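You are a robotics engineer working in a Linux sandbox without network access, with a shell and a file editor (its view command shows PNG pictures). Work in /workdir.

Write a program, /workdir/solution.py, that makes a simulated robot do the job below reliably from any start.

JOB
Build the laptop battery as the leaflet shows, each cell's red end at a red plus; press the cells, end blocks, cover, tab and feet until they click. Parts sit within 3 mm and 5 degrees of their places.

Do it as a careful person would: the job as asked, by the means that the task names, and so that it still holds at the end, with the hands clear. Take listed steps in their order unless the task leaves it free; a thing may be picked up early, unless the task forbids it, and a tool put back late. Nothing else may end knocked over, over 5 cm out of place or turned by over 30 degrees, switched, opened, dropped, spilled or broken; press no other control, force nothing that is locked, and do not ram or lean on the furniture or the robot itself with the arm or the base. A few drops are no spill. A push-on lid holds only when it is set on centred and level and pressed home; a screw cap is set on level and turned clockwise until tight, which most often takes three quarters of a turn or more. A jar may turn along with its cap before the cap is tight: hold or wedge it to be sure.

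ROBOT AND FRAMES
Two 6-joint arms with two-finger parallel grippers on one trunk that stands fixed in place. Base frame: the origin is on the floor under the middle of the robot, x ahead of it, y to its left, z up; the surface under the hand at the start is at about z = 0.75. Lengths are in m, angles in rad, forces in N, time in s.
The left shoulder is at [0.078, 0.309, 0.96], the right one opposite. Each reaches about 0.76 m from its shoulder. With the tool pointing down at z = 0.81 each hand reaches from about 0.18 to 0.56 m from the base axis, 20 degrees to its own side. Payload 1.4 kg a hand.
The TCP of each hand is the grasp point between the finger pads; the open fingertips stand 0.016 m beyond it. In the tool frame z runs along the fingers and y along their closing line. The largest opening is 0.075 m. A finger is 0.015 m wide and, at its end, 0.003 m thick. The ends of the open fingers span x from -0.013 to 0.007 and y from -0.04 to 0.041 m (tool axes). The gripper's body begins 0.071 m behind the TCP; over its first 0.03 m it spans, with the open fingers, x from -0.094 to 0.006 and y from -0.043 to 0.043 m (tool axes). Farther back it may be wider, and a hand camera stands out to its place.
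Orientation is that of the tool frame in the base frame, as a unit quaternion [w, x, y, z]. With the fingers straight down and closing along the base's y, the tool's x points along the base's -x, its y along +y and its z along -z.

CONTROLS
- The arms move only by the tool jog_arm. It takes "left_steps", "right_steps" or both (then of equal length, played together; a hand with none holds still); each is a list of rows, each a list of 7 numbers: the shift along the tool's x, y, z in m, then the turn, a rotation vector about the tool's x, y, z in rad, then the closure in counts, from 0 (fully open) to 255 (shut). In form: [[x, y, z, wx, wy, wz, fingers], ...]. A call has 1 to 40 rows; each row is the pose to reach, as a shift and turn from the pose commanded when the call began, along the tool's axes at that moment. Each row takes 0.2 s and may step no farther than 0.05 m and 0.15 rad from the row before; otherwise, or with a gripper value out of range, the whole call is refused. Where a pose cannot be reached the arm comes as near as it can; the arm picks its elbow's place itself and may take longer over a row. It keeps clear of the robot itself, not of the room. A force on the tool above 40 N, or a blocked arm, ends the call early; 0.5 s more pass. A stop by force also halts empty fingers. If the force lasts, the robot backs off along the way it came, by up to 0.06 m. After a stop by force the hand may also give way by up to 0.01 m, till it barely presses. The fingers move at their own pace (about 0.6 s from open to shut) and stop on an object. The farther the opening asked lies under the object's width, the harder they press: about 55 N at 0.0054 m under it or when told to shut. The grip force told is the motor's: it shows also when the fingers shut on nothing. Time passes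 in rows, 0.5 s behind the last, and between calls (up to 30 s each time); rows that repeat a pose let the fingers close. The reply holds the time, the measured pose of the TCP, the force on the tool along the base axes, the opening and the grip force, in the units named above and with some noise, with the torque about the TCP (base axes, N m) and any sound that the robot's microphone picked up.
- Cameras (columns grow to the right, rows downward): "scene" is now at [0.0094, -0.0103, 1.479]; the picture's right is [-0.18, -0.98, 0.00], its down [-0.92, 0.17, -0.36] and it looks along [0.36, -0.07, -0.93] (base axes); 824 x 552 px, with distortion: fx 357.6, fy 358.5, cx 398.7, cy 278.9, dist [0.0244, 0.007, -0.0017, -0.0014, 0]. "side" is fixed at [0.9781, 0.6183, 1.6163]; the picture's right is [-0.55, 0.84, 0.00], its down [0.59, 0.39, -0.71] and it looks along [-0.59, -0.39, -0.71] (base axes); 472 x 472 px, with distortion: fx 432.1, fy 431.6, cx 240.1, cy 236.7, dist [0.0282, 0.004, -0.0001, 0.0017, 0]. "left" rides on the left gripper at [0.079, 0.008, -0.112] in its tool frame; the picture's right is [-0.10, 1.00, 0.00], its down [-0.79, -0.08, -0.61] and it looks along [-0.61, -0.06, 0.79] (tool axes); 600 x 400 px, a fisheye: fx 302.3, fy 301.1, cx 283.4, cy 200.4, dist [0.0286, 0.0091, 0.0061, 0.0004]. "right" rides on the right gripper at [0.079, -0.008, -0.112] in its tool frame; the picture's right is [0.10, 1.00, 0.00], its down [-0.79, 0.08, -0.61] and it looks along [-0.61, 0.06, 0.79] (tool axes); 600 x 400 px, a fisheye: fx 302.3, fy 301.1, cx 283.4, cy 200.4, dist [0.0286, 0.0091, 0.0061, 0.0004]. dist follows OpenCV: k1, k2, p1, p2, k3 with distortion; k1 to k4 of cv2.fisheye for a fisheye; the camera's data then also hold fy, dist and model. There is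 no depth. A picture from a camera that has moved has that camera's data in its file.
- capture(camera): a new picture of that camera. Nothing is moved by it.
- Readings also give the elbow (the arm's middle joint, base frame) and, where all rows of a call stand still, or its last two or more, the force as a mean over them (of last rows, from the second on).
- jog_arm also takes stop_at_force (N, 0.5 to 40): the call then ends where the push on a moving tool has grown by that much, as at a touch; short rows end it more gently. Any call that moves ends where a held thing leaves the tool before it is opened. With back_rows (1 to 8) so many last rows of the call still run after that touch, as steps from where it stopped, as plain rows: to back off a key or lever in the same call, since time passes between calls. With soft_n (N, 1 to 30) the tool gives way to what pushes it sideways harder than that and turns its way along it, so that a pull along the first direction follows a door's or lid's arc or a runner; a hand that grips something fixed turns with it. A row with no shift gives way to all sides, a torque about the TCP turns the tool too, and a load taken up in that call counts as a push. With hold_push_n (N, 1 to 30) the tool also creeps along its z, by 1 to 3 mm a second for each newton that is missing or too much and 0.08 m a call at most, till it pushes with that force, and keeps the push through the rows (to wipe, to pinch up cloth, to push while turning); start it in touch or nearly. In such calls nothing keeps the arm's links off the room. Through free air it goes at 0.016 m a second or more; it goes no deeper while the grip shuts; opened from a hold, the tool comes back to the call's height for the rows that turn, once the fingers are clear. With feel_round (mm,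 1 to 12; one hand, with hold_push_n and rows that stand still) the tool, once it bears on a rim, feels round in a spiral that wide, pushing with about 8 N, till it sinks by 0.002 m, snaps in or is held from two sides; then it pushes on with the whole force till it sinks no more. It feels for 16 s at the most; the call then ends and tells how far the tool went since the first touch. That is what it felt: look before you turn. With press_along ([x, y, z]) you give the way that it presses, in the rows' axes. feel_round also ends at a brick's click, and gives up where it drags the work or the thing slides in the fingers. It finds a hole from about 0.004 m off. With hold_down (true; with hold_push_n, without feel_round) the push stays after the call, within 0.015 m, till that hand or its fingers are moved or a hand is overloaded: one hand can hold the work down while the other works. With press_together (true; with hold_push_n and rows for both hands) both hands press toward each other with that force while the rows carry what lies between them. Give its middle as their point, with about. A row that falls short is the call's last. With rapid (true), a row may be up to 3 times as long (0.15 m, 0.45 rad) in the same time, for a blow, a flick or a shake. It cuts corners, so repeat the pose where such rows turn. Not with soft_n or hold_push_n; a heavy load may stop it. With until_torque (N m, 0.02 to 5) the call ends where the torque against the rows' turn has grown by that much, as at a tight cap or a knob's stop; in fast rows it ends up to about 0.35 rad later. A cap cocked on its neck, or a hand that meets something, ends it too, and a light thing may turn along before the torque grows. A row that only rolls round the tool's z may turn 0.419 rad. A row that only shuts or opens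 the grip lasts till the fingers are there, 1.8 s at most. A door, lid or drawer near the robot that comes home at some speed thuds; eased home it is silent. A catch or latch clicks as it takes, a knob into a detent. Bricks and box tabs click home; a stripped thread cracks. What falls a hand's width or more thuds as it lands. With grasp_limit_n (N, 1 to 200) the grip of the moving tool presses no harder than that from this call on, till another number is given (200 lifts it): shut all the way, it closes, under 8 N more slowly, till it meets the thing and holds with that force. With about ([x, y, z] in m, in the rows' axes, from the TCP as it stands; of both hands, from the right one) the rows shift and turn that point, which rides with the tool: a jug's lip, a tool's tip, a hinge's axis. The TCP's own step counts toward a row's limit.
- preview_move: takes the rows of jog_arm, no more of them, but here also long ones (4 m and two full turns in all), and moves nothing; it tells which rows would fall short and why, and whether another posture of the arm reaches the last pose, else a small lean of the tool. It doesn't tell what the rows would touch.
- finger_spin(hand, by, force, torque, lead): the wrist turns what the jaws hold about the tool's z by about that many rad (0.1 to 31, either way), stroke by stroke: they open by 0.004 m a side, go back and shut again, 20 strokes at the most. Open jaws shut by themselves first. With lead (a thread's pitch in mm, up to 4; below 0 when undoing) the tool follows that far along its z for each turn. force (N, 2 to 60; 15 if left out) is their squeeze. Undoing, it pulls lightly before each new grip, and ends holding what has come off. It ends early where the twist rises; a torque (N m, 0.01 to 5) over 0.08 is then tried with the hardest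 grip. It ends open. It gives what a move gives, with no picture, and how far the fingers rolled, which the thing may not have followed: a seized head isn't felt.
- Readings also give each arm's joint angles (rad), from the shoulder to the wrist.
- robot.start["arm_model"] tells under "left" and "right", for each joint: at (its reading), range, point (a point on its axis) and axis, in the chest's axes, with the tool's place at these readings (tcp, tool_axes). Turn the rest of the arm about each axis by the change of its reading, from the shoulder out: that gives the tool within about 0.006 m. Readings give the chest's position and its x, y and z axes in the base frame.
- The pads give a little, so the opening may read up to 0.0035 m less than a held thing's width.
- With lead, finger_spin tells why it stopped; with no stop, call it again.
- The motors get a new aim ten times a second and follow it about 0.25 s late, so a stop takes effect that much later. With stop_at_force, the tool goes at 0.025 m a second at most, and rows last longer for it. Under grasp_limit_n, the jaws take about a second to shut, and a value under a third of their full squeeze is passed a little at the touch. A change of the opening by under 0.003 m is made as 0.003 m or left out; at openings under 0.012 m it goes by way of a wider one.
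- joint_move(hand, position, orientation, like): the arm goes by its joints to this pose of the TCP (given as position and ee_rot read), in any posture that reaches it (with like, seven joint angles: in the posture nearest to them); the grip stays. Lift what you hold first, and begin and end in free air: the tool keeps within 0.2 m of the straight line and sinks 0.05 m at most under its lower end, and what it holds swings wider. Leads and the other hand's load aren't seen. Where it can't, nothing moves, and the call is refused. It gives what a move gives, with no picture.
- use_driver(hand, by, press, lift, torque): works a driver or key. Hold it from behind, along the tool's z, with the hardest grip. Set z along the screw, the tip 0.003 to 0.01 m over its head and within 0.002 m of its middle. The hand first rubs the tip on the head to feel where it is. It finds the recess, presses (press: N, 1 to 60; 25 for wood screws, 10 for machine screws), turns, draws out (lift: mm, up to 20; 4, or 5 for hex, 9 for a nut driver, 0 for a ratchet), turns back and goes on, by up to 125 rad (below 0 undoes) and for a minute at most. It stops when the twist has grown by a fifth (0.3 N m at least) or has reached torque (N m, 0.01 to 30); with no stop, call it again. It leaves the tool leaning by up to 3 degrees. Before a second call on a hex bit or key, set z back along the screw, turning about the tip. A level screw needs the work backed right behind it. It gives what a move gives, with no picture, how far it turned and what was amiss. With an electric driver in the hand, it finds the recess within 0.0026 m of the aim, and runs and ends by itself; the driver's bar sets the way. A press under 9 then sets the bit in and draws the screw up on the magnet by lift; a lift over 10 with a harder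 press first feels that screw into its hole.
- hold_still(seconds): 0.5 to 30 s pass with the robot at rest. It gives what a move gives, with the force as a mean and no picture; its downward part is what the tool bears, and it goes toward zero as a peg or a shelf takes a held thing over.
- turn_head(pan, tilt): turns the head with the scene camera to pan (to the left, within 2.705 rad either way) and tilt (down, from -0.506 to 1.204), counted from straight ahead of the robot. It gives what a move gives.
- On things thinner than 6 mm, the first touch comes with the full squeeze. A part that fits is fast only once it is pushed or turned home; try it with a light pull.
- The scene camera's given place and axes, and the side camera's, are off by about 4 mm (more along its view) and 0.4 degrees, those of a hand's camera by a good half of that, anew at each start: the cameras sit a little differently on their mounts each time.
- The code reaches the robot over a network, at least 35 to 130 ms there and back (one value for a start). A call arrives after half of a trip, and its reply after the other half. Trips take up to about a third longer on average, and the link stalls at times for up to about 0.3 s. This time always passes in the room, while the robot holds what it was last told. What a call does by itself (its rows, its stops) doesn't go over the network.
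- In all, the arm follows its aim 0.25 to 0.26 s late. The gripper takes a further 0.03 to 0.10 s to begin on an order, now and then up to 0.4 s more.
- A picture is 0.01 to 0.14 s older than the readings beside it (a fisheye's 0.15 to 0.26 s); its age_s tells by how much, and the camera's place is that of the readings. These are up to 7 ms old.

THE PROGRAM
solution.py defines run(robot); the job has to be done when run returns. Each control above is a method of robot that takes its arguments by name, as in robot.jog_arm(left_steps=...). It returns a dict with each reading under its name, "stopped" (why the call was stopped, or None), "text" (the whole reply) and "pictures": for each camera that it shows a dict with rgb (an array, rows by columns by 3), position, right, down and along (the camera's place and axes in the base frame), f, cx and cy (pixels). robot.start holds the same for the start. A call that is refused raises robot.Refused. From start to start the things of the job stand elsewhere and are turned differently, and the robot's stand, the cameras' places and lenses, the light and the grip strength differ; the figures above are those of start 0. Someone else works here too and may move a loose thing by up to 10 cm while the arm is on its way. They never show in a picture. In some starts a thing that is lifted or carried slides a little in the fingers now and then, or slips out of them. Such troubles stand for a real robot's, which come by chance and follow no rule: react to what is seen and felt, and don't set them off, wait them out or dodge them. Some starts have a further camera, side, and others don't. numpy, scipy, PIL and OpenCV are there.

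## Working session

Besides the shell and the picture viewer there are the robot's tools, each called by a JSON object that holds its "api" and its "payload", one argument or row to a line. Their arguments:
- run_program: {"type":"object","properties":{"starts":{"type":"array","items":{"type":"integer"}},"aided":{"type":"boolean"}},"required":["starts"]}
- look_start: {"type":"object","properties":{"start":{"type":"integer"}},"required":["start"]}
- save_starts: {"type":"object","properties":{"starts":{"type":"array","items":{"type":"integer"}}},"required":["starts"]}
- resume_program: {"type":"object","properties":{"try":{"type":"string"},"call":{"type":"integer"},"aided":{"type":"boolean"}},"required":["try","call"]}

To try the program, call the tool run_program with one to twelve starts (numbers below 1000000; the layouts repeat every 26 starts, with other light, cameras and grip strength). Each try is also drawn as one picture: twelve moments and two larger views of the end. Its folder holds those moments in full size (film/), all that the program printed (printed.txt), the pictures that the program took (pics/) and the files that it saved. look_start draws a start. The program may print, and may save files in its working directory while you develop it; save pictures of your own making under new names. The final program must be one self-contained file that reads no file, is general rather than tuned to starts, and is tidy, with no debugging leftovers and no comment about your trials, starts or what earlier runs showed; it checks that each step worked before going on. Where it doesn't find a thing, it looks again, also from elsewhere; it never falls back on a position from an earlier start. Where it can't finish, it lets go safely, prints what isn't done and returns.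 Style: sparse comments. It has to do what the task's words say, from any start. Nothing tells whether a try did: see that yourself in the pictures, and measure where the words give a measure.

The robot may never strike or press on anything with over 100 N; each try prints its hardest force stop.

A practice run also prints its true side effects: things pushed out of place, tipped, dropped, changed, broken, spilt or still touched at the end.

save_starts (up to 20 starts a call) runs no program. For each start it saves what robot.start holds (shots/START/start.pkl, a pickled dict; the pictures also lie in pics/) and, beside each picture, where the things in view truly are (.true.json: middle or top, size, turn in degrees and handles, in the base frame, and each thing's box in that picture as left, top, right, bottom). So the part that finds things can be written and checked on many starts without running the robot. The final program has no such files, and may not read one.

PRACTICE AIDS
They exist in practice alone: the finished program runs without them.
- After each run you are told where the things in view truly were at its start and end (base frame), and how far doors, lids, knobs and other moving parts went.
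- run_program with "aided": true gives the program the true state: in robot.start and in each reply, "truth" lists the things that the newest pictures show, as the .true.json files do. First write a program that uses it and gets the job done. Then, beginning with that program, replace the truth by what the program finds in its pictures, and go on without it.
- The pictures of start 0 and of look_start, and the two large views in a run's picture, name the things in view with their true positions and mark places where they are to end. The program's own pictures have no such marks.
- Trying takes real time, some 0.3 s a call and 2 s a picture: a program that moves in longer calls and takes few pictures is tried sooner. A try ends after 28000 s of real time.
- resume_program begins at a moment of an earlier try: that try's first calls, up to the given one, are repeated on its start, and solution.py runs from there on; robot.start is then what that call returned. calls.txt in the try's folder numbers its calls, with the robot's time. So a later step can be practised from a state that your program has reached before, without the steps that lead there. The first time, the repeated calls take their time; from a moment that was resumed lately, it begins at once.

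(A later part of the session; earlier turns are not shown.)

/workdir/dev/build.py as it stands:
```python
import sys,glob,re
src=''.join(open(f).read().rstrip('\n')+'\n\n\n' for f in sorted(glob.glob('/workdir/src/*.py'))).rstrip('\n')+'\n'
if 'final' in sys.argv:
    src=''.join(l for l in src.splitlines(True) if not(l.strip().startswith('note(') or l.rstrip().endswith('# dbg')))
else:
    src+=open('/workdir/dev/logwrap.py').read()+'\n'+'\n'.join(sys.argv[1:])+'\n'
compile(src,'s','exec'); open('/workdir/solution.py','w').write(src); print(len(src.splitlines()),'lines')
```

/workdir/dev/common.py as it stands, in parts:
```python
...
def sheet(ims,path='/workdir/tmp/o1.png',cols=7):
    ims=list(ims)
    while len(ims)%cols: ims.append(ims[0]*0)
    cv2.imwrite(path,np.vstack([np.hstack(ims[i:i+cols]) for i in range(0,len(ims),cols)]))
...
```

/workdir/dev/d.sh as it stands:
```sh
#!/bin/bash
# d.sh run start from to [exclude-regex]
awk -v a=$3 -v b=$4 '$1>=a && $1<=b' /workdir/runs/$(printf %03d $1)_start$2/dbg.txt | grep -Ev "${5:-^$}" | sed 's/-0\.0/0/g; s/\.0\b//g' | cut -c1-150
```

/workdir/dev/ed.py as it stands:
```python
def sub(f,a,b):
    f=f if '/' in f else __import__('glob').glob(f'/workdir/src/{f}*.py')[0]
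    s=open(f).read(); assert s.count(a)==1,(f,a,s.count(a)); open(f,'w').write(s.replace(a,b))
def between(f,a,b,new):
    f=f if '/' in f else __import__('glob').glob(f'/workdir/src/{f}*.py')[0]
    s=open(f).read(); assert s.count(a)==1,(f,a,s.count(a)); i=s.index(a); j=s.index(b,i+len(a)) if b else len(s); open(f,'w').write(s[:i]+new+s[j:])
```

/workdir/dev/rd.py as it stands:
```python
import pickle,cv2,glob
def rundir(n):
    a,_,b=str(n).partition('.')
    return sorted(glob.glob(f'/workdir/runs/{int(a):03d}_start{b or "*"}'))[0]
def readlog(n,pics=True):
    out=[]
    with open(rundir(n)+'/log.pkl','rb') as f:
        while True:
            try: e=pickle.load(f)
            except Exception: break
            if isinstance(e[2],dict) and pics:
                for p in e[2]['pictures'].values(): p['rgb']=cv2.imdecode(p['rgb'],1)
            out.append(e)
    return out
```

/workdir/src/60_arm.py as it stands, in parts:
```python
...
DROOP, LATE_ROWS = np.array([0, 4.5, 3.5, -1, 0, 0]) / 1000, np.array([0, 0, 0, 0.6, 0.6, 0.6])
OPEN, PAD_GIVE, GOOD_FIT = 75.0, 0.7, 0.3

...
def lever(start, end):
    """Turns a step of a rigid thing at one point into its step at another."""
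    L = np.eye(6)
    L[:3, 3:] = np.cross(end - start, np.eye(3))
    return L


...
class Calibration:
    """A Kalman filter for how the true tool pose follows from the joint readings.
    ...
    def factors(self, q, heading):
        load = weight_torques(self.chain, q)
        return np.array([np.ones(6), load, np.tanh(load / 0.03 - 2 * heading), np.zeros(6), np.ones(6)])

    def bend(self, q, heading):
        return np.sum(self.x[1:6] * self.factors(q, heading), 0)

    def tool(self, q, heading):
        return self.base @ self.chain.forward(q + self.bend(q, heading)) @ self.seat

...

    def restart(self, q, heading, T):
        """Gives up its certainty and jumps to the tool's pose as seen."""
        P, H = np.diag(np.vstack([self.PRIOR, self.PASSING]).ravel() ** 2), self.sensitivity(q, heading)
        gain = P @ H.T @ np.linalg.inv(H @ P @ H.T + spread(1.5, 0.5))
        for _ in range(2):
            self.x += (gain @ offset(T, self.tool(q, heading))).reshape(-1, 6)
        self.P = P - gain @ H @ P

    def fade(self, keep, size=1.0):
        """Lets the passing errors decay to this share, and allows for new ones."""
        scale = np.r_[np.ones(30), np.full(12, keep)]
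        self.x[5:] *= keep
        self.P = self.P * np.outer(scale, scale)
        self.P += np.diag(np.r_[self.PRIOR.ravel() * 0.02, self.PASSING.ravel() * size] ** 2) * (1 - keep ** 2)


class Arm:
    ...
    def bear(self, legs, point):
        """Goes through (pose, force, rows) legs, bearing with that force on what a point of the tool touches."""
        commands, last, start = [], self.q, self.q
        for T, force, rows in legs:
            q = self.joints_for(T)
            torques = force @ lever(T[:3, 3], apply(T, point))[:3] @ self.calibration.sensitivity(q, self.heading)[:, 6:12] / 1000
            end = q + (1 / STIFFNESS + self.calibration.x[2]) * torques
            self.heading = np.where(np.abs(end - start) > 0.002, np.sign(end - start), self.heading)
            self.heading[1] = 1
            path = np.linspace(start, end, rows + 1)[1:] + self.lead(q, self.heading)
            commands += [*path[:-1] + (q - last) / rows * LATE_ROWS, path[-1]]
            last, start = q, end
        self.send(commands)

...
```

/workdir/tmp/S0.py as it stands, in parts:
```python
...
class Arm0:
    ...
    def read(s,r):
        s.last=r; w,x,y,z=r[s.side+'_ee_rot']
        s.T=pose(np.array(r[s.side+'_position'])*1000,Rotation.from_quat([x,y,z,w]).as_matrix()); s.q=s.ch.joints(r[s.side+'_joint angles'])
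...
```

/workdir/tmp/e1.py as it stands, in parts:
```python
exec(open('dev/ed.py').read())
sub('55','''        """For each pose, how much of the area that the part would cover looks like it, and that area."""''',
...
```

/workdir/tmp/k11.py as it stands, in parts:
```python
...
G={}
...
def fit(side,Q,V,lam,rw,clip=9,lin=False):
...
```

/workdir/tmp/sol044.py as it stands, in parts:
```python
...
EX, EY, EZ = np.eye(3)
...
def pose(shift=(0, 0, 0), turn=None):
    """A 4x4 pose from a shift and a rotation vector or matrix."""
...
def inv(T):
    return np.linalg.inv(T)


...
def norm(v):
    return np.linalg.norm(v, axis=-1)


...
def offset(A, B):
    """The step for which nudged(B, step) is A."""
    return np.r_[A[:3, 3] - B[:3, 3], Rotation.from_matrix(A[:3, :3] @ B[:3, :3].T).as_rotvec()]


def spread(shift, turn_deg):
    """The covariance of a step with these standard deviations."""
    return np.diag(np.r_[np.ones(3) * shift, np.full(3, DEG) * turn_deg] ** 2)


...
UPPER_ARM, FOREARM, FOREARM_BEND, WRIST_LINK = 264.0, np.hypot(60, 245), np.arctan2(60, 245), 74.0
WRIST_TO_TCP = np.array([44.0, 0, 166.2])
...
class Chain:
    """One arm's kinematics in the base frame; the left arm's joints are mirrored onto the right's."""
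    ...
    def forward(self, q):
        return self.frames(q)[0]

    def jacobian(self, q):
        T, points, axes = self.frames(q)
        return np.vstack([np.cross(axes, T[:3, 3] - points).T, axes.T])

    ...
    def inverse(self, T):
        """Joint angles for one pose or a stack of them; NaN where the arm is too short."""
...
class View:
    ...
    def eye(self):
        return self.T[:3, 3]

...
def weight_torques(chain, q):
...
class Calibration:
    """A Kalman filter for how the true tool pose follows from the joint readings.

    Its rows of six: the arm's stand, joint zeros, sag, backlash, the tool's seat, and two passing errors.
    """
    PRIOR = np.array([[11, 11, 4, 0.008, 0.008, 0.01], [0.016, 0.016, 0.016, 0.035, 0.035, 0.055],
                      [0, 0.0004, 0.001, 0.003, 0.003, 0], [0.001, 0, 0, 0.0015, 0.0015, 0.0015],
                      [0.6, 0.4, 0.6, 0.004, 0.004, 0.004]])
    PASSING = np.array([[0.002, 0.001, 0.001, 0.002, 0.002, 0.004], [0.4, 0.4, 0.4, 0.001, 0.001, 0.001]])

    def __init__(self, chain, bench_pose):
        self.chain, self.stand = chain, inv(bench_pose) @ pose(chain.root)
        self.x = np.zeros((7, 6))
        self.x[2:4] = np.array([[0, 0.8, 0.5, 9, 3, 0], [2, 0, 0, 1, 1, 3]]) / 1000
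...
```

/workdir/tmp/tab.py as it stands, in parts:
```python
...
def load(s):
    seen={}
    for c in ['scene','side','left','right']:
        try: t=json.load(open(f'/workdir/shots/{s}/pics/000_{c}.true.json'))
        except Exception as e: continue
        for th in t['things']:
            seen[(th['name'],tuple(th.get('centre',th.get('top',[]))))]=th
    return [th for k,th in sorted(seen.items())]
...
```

View /workdir/tmp/o1.png

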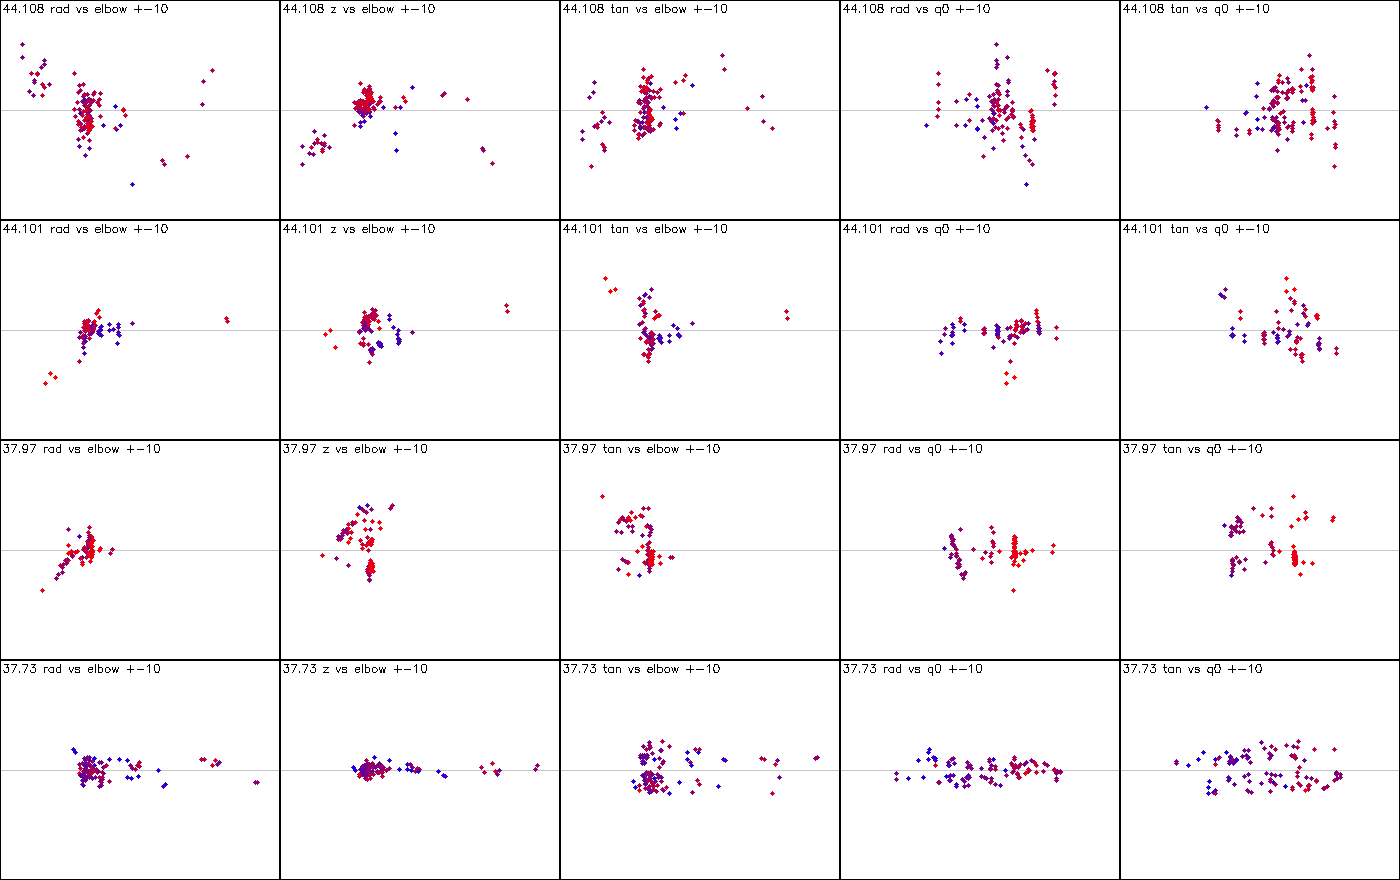

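```bash
cd /workdir && cat > tmp/k13.py <<'E'
__name__='x'; exec(open('/workdir/tmp/k11.py').read())
for lam,rw,clip in ((1,300,.2),(1,300,.15),(1,300,.12),(1,300,.1),(10,1000,.15),(20,1000,.15),(20,1000,.12),(30,1000,.2)):
    F=[fit(s,*G[r,s],lam,rw,clip) for r,s in G]; print(lam,rw,clip,np.array([f[0] for f in F]),F[2][1][42:],F[2][1][6:12]*100)
E
python3 tmp/k13.py
```

```text
1 300 0.2 [1.58 2.21 2.94 2.52 2.04 1.78 1.53 1.37 3.72] [-16.33   2.82  18.74] [ -0.51   0.25   4.38 -18.93  -0.33   2.03]
1 300 0.15 [1.56 2.03 2.93 2.32 1.8  1.81 1.52 1.6  1.96] [-16.59   2.86  18.92] [ -0.52   0.36   4.33 -18.92  -0.32   2.02]
1 300 0.12 [1.9  2.36 2.57 2.58 2.13 2.21 1.87 2.12 4.37] [-20.32  -0.34  10.73] [ -0.27  -0.1    2.25 -15.43  -0.29   2.42]
1 300 0.1 [2.53 3.26 5.19 2.58 3.03 2.61 2.44 2.35 6.45] [-24.03  -3.79   7.48] [  0.06  -1.5    0.97 -14.05  -0.23   3.03]
10 1000 0.15 [1.57 2.03 2.92 2.33 1.8  1.8  1.53 1.57 1.89] [-16.92   2.62  18.6 ] [ -0.52   0.32   4.24 -18.8   -0.34   2.03]
20 1000 0.15 [1.59 2.03 2.88 2.35 1.81 1.79 1.54 1.51 1.79] [-17.85   1.88  17.63] [ -0.49   0.24   3.95 -18.43  -0.36   2.05]
20 1000 0.12 [1.89 2.3  2.55 2.45 2.08 2.15 1.76 2.06 4.16] [-22.19   0.03  10.93] [ -0.39  -0.29   2.02 -15.34  -0.36   2.37]
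30 1000 0.2 [1.64 2.09 2.83 2.52 2.15 1.79 1.58 1.34 3.21] [-19.04   1.15  16.44] [ -0.47   0.11   3.57 -18.    -0.38   2.06]
```

```bash
cd /workdir && cat > tmp/k14.py <<'E'
exec(open('/workdir/dev/common.py').read())
from scipy.optimize import least_squares
D=pickle.load(open('/workdir/tmp/armdata.pkl','rb')); np.set_printoptions(precision=2)
G={}
for run,side,N,Q,V in D:
    key=(int(run.split('.')[1])%26,side); a,b=G.get(key,(np.zeros((0,6)),np.zeros((0,4,4)))); G[key]=(np.vstack([a,Q]),np.concatenate([b,V]))
def fk(ch,Q):
    R=np.tile(np.eye(3),(len(Q),1,1)); p=np.zeros((len(Q),3)); P=[];A=[]
    for link,axis,a in zip((ch.root,(20,0,0),(0,0,UPPER_ARM),(-60,0,245),(0,0,WRIST_LINK),(0,0,0)),(EZ,EY,EY,EY,EX,EZ),Q.T):
        p=p+R@np.array(link,float); R=R@Rotation.from_rotvec(np.outer(a,axis)).as_matrix(); P.append(p); A.append(R@axis)
    p=p+R@WRIST_TO_TCP; P=np.stack(P,1); A=np.stack(A,1)
    return p,R,np.concatenate([np.cross(A,p[:,None]-P),A],2).transpose(0,2,1)
PR=np.r_[[.5,.5,.3,.001,.001,.003],[.01,.01,.01,.1,.1,.1],[1e-6,.0004,.001,.003,.003,1e-6],[.6,.4,.6,.004,.004,.004],20,20,20]
X0=np.zeros(27); X0[12:18]=np.array([0,.8,.5,9,3,0])/1000
def fit(key,mode,clip):
    Q,V=G[key]; ch=Chain(key[1]); W=np.array([weight_torques(ch,q) for q in Q]); K0=np.linalg.inv(fk(ch,Q)[2])[:,:,:3]
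    rad=np.c_[np.cos(Q[:,0]),np.sin(Q[:,0]),0*Q[:,0]]; tan=np.cross(EZ,rad)
    def res(u):
        x=X0+u[:27]*PR; c=clip*np.exp(u[27]*.3); q=Q+x[6:12]+W*x[12:18]
        K=np.linalg.inv(fk(ch,q)[2])[:,:,:3] if 'z' in mode else K0
        d=K@x[24:27]; n=np.abs(d).max(1) if 'max' in mode else norm(d) if 'l2' in mode else np.abs(d[:,2]); f=np.minimum(1,c/np.maximum(n,1e-9))[:,None]
        if 'soft' in mode: f=(1+(n/c)**4)[:,None]**-.25
        if 'none' in mode: f=1
        if 'cart' in mode: p,R,_=fk(ch,q); p=p+f*x[24:27]
        else: p,R,_=fk(ch,q+f*d)
        p=p+R@x[18:21]; R=R@Rotation.from_rotvec(x[21:24]).as_matrix(); B=Rotation.from_rotvec(x[3:6]).as_matrix(); p=p@B.T+x[:3]; R=B@R; e=V[:,:3,3]-p
        return np.c_[np.sum(e*rad,1),np.sum(e*tan,1),e[:,2],Rotation.from_matrix(V[:,:3,:3]@R.transpose(0,2,1)).as_rotvec()]
    u=np.zeros(28); c=np.mean(np.sum(res(u)[:,3:]*tan,1)); u[9]=c/.1; u[24]=245*c/20; u[26]=-45*c/20
    s=least_squares(lambda u:np.r_[(res(u)/[.8,1.5,.8,.003,.003,.003]).ravel(),u],u,max_nfev=40,loss='soft_l1')
    return np.sqrt(np.mean(res(s.x)[:,[0,2]]**2)*2),X0+s.x[:27]*PR,clip*np.exp(s.x[27]*.3)
if __name__=='__main__':
  keys=[(4,'right'),(23,'right'),(19,'right'),(21,'right'),(24,'left'),(3,'left'),(0,'right')]
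  for mode,clip in (('cart none',1),('max',.17),('l2',.25),('max z',.17),('cart max',.17),('cart l2',.25),('cart elbow',.17),('cart max soft',.17)):
    F=[fit(k,mode,clip) for k in keys]; print(mode,np.array([f[0] for f in F]),np.array([f[2] for f in F]))
    if mode in('max','cart max'):
        for f in F[:4]: print('    ',f[1][6:12]*100,f[1][24:27])
E
python3 tmp/k14.py
```

```text
cart none [2.46 1.94 2.12 0.9  1.23 0.92 0.87] [1. 1. 1. 1. 1. 1. 1.]
max [1.36 1.17 1.91 0.84 0.98 0.79 0.88] [0.12 0.2  0.14 0.14 0.25 0.26 0.17]
     [ -0.58   0.93   0.98 -14.39  -0.19   2.43] [-19.65  -2.26  10.26]
     [-2.28  0.38  1.22  6.23  0.46 -0.61] [25.63 -2.02  0.35]
     [ 0.78 -3.48  3.14  4.47  3.89  1.38] [17.26  1.93 -7.47]
     [-2.4  -1.8   0.82 -7.04 -3.17  0.76] [-14.54   2.4    0.24]
l2 [1.35 1.17 1.89 0.89 0.98 0.79 0.88] [0.15 0.26 0.17 0.25 0.33 0.32 0.25]
max z [1.4  1.19 1.88 0.84 1.01 0.78 0.92] [0.13 0.21 0.14 0.15 0.24 0.25 0.17]
cart max [1.42 1.24 1.89 0.87 1.01 0.85 0.87] [0.11 0.21 0.15 0.16 0.21 0.3  0.17]
     [ -0.4    0.83   1.26 -14.77  -0.31   2.44] [-16.64  -2.     9.5 ]
     [-0.59  0.09  0.63  6.39  0.32 -0.55] [26.92 -2.53 -1.09]
     [ 1.06 -4.09  3.09  4.46  3.91  1.43] [18.09  2.63 -8.02]
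     [-2.3  -1.87  0.38 -6.75 -3.22  0.76] [-15.46   2.9   -0.1 ]
cart l2 [1.4  1.21 1.9  0.87 1.02 0.85 0.87] [0.14 0.26 0.2  0.2  0.27 0.37 0.25]
cart elbow [1.42 1.24 1.89 0.87 1.01 0.85 0.87] [0.11 0.21 0.15 0.16 0.21 0.3  0.17]
cart max soft [1.45 1.11 1.98 0.9  0.99 0.76 0.87] [0.13 0.37 0.19 0.3  0.31 0.41 0.24]
```

```bash
cd /workdir && cat > tmp/k15.py <<'E'
__name__='x'; exec(open('/workdir/tmp/k14.py').read())
ims=[]
for key in [(4,'right'),(23,'right'),(19,'right'),(21,'right'),(24,'left'),(3,'left'),(0,'right'),(20,'right'),(20,'left'),(11,'left'),(25,'left'),(24,'right')]:
    Q,V=G[key]; ch=Chain(key[1]); W=np.array([weight_torques(ch,q) for q in Q])
    def model(u): return fk(ch,Q+np.r_[0,0,0,u[:3]]+W*X0[12:18])
    s=least_squares(lambda u:Rotation.from_matrix(V[:,:3,:3]@model(u)[1].transpose(0,2,1)).as_rotvec().ravel(),np.zeros(3))
    e=V[:,:3,3]-model(s.x)[0]
    im=np.full((300,350,3),255,np.uint8); cv2.rectangle(im,(0,0),(349,299),(0,0,0))
    for y in range(-30,31,10): cv2.line(im,(0,150-4*y),(350,150-4*y),(220,220,220) if y else (120,120,120))
    for x in (.5,1,1.5,2,2.5): cv2.line(im,(int((x-.3)*140),0),(int((x-.3)*140),300),(220,220,220))
    for q,d in zip(Q,e):
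        for v,c in zip(d,((0,0,255),(0,170,0),(255,0,0))): cv2.circle(im,(int((q[2]-.3)*140),int(150-4*v)),2,c,-1)
    cv2.putText(im,f'{key} {s.x*100}',(2,12),0,.42,(0,0,0)); ims.append(im)
sheet(ims,cols=4)
E
python3 tmp/k15.py
```

```text
(no output)
```

View /workdir/tmp/o1.png

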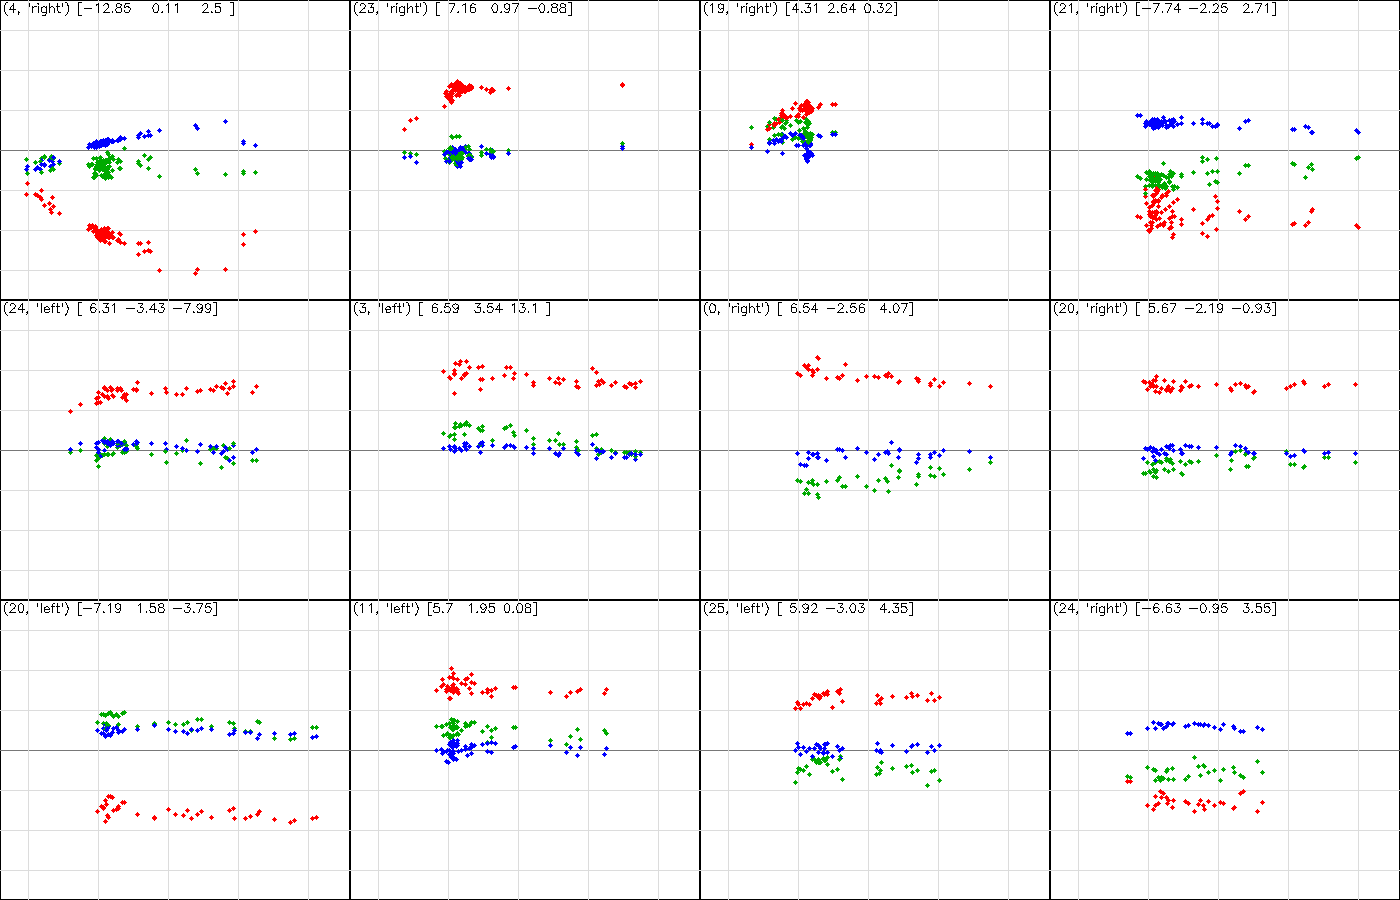

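```bash
cd /workdir && cat > tmp/k16.py <<'E'
exec(open('/workdir/dev/common.py').read())
D=pickle.load(open('/workdir/tmp/armdata.pkl','rb')); np.set_printoptions(precision=2)
def evaluate(tag):
    A=[]; per={}
    for run,side,N,Q,V in D:
        cal=Calibration(Chain(side),pose((3,-3,0))); h=np.zeros(6); last=Q[0]
        for i,(q,v) in enumerate(zip(Q,V)):
            cal.fade(0.9*np.exp(-norm(q-last)/0.3)); last=q
            e=offset(v,cal.tool(q,h)); rad=np.array([np.cos(q[0]),np.sin(q[0]),0]); tan=np.cross(EZ,rad)
            if i>2: A.append([q[2],np.hypot(e[:3]@rad,e[2])]); per.setdefault((int(run.split('.')[1])%26,side[0]),[]).append(A[-1][1])
            if i==0: per.setdefault('first',[]).append(norm(e[:3]))
            if i in(1,2): per.setdefault('second',[]).append(norm(e[:3]))
            H=cal.sensitivity(q,h); R=spread(.5,.1); R[:3,:3]+=np.outer(tan,tan)*1.5; K=cal.P@H.T@np.linalg.inv(H@cal.P@H.T+R); cal.x+=(K@e).reshape(-1,6); cal.P=cal.P-K@H@cal.P
    A=np.array(A); rms=lambda a:round(float(np.sqrt(np.mean(np.square(a)))),2)
    print(tag,'all',rms(A[:,1]),'>3:',(A[:,1]>3).sum(),[rms(A[(A[:,0]>a)&(A[:,0]<=b),1]) for a,b in ((0,.7),(.7,.85),(.85,1),(1,1.3),(1.3,3))],{k:rms(per[k]) for k in ((4,'r'),(19,'r'),(23,'r'),'second')})
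if __name__=='__main__': evaluate('')
E
python3 tmp/k16.py; cp src/60_arm.py tmp/60_arm_before.py; python3 - <<'E'
exec(open('dev/ed.py').read())
between('60','''    def tool(self, q, heading):
        return self.base''','''    def restart(''','''    def drift(self, q):
        """The shift that goes with each radian of the wrist's zero; it fades as the elbow straightens."""
        zero = self.x[1, 3]
        share = np.clip((q[..., 2] - FOREARM_BEND - 1.2 * zero) / max(0.8, 11 * abs(zero)), 0, 1)
        return share[..., None] * DRIFT

    def tool(self, q, heading):
        return self.base @ pose(self.x[1, 3] * self.drift(q)) @ self.chain.forward(q + self.bend(q, heading)) @ self.seat

    def rough_joints(self, T, passes=3):
        T, q = inv(self.base) @ T @ inv(self.seat), np.full(6, 0.9)
        place = T[..., :3, 3].copy()
        for _ in range(passes):
            T[..., :3, 3] = place - self.x[1, 3] * self.drift(q)
            q = self.chain.inverse(T) - self.x[1]
        return q

    def joints(self, T, heading):
        q = self.rough_joints(T, 8)
        return q + self.x[1] - self.bend(q, heading) if np.all(np.isfinite(q)) else q

    def sensitivity(self, q, heading):
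        T = self.tool(q, heading)
        by_joint = np.kron(np.eye(2), self.stand[:3, :3]) @ self.chain.jacobian(q + self.x[1])
        blocks = [lever(self.stand[:3, 3], T[:3, 3])] + [by_joint * f for f in self.factors(q, heading)]
        blocks[1][:3, 3] += self.stand[:3, :3] @ self.drift(q)
        blocks[4] = np.kron(np.eye(2), T[:3, :3])
        return np.hstack(blocks + [blocks[4]])

''')
sub('60','''OPEN, PAD_GIVE, GOOD_FIT''','''DRIFT = np.array([245.0, 0, -45])
OPEN, PAD_GIVE, GOOD_FIT''')
sub('60','''self.calibration.sensitivity(q, self.heading)[:, 6:12] / 1000''','''self.calibration.sensitivity(q, self.heading)[:, 30:36] / 1000''')
E
python3 tmp/k16.py
```

```text
 all 1.02 >3: 29 [3.6, 1.83, 1.14, 0.92, 0.94] {(4, 'r'): 2.33, (19, 'r'): 1.54, (23, 'r'): 1.87, 'second': 2.48}
 all 0.93 >3: 18 [2.11, 1.42, 1.05, 0.89, 0.89] {(4, 'r'): 1.64, (19, 'r'): 1.44, (23, 'r'): 1.39, 'second': 2.58}
```

```bash
cd /workdir && cat > tmp/k17.py <<'E'
__name__='x'; exec(open('/workdir/tmp/k16.py').read())
P0=Calibration.PRIOR.copy()
def mk(a,b,c):
    def drift(self,q):
        z=self.x[1,3]; return np.clip((q[...,2]-FOREARM_BEND-a*z)/max(b,c*abs(z)),0,1)[...,None]*DRIFT
    Calibration.drift=drift
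if sys.argv[1]=='a':
  for p in ((1.2,.7,11),(1.2,.9,11),(2,.75,12),(.5,.8,10),(1.2,.8,13),(1.2,.75,9)): mk(*p); evaluate(p)
else:
  for i,v in (((1,),[.01,.01,.008,.05,.025,.055]),((0,),[6,7,4,.003,.003,.01]),((2,),[0,.0002,.0005,.003,.003,0]),((4,),[1,.7,1,.004,.004,.004])):
    Calibration.PRIOR[i]=v; evaluate((i,v))
E
python3 tmp/k17.py a > tmp/a.txt & python3 tmp/k17.py b; wait; cat tmp/a.txt
```

```text
((1,), [0.01, 0.01, 0.008, 0.05, 0.025, 0.055]) all 0.91 >3: 15 [2.15, 1.45, 1.05, 0.88, 0.83] {(4, 'r'): 1.51, (19, 'r'): 1.46, (23, 'r'): 1.32, 'second': 2.72}
((0,), [6, 7, 4, 0.003, 0.003, 0.01]) all 0.95 >3: 17 [2.21, 1.48, 1.1, 0.93, 0.85] {(4, 'r'): 1.61, (19, 'r'): 1.47, (23, 'r'): 1.35, 'second': 2.69}
((2,), [0, 0.0002, 0.0005, 0.003, 0.003, 0]) all 0.96 >3: 17 [2.25, 1.5, 1.11, 0.93, 0.86] {(4, 'r'): 1.63, (19, 'r'): 1.48, (23, 'r'): 1.34, 'second': 2.7}
((4,), [1, 0.7, 1, 0.004, 0.004, 0.004]) all 0.96 >3: 18 [2.25, 1.49, 1.11, 0.93, 0.86] {(4, 'r'): 1.63, (19, 'r'): 1.47, (23, 'r'): 1.35, 'second': 2.75}
(1.2, 0.7, 11) all 0.93 >3: 19 [2.06, 1.38, 1.03, 0.89, 0.89] {(4, 'r'): 1.69, (19, 'r'): 1.43, (23, 'r'): 1.43, 'second': 2.59}
(1.2, 0.9, 11) all 0.94 >3: 19 [2.15, 1.43, 1.12, 0.9, 0.88] {(4, 'r'): 1.47, (19, 'r'): 1.47, (23, 'r'): 1.43, 'second': 2.54}
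(2, 0.75, 12) all 0.94 >3: 21 [2.13, 1.42, 1.06, 0.9, 0.9] {(4, 'r'): 1.66, (19, 'r'): 1.44, (23, 'r'): 1.53, 'second': 2.68}
(0.5, 0.8, 10) all 0.93 >3: 17 [2.11, 1.41, 1.07, 0.88, 0.89] {(4, 'r'): 1.69, (19, 'r'): 1.43, (23, 'r'): 1.35, 'second': 2.54}
(1.2, 0.8, 13) all 0.99 >3: 26 [2.35, 1.46, 1.09, 0.93, 0.99] {(4, 'r'): 2.17, (19, 'r'): 1.44, (23, 'r'): 1.53, 'second': 2.85}
(1.2, 0.75, 9) all 0.93 >3: 18 [2.29, 1.4, 1.05, 0.88, 0.89] {(4, 'r'): 1.74, (19, 'r'): 1.43, (23, 'r'): 1.35, 'second': 2.44}
```

```bash
cd /workdir && python3 - <<'E'
exec(open('dev/ed.py').read())
sub('60','[0.016, 0.016, 0.016, 0.035, 0.035, 0.055]','[0.012, 0.012, 0.009, 0.05, 0.03, 0.055]')
E
grep -n "=====\|TROUBLE" runs/044_start108/dbg.txt | cut -d: -f2 | cut -c1-60 | tr '\n' ';'; dev/d.sh 44 108 52 118 "found|shell|head|look"
```

```text
20 ===== gauge ;47 ===== contact block ;62 TROUBLE the grasp of the block failed ;86 TROUBLE the grasp of the block failed ;153 ===== cell 1 ;182 ===== cell 2 ;206 ===== cell 3 ;230 ===== cell 4 ;256 ===== cell 5 ;281 ===== cell 6 ;322 ===== board ;366 ===== cutout ;405 ===== cover ;434 ===== left foot ;450 TROUBLE something is in the way of the right hand ;482 TROUBLE something is in the way of the right hand ;572 ===== right foot ;590 TROUBLE something is in the way of the right hand ;648 ===== tab ;58 refine block 0.36/361 True [59.9 -164.6 2.3 -14.4 -5.7 154.9] TRUE [62.7 -164.9 2] y-28 t17
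59 landed [-1.1 -1.3 -0.5 -0.3 0.3 -0.1] 
60 width 0.00 20.00 16.00 
62 TROUBLE the grasp of the block failed 
73 measure block 0.50 True [63.6 -164.9 2.5 -13.1 -7 152.5] TRUE [62.7 -164.9 2] y-28 t17
73 refine block 0.67/360 True [63.4 -165.1 2.5 -13.8 -5.7 153.1] TRUE [62.7 -164.9 2] y-28 t17
75 measure block 0.49 True [63.3 -164.8 2.5 -13.1 -7 152.1] TRUE [62.7 -164.9 2] y-28 t17
75 refine block 0.69/299 True [62.9 -165 2.5 -14 -6.6 154.1] TRUE [62.7 -164.9 2] y-28 t17
75 plan right 3.63 True take [60.6 -174.1 19.3 170.6 45.6 -122.6] leave [115.2 -4.8 32.6 -180 32 -90.2] 
82 refine block 0.37/356 True [60.2 -164.7 2.3 -14.4 -5.8 154.6] TRUE [62.7 -164.9 2] y-28 t17
83 landed [-1.1 0.2 -0.4 -0.1 0.2 -0.1] 
84 width 0.00 20.00 16.00 
86 TROUBLE the grasp of the block failed 
102 measure block 1.01 True [60.6 -162.9 2.7 11.5 11 -40.9] TRUE [59 -162.9 3] y-41 t16
102 refine block 0.87/355 True [60.7 -162.8 2.1 11.8 10.9 -40.6] TRUE [59 -162.9 3] y-41 t16
104 measure block 0.84 True [60.4 -162.8 2.9 12.6 10.4 -40.3] TRUE [59 -162.9 3] y-41 t16
104 refine block 0.76/299 True [60.2 -162.6 1.9 11.8 10.4 -40.7] TRUE [59 -162.9 3] y-41 t16
104 plan right 1.59 True take [56.7 -171.4 18.5 164.6 46.8 -142] leave [115.1 -5.5 32.3 -180 36 -90.2] 
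111 refine block 0.40/341 True [58.4 -160.6 1.7 11.9 10.2 -40.7] TRUE [59 -162.9 3] y-41 t16
112 landed [-3.6 1.7 0.6 0.2 0.4 0.3] 
114 landed [-0.4 2.3 0.9 0.2 0.2 0.2] 
115 width 18.90 20.00 16.00 
116 hold 0.28/316 [0.2 -0.1 0.4 0.2 -1.4 0] 18.90 
```

```bash
cd /workdir && ls && wc -l src/*.py && python3 dev/build.py && wc solution.py && python3 -c "import ast;ast.parse(open('solution.py').read())"
```

```text
dev
pics
runs
shots
solution.py
src
start0
tmp
    72 src/10_math.py
    61 src/20_kin.py
    86 src/30_solid.py
   182 src/40_world.py
   172 src/50_vision.py
   255 src/55_find.py
   351 src/60_arm.py
   261 src/70_plan.py
   260 src/80_scene.py
   356 src/90_job.py
  2056 total
2145 lines
  2145  14013 113372 solution.py
```

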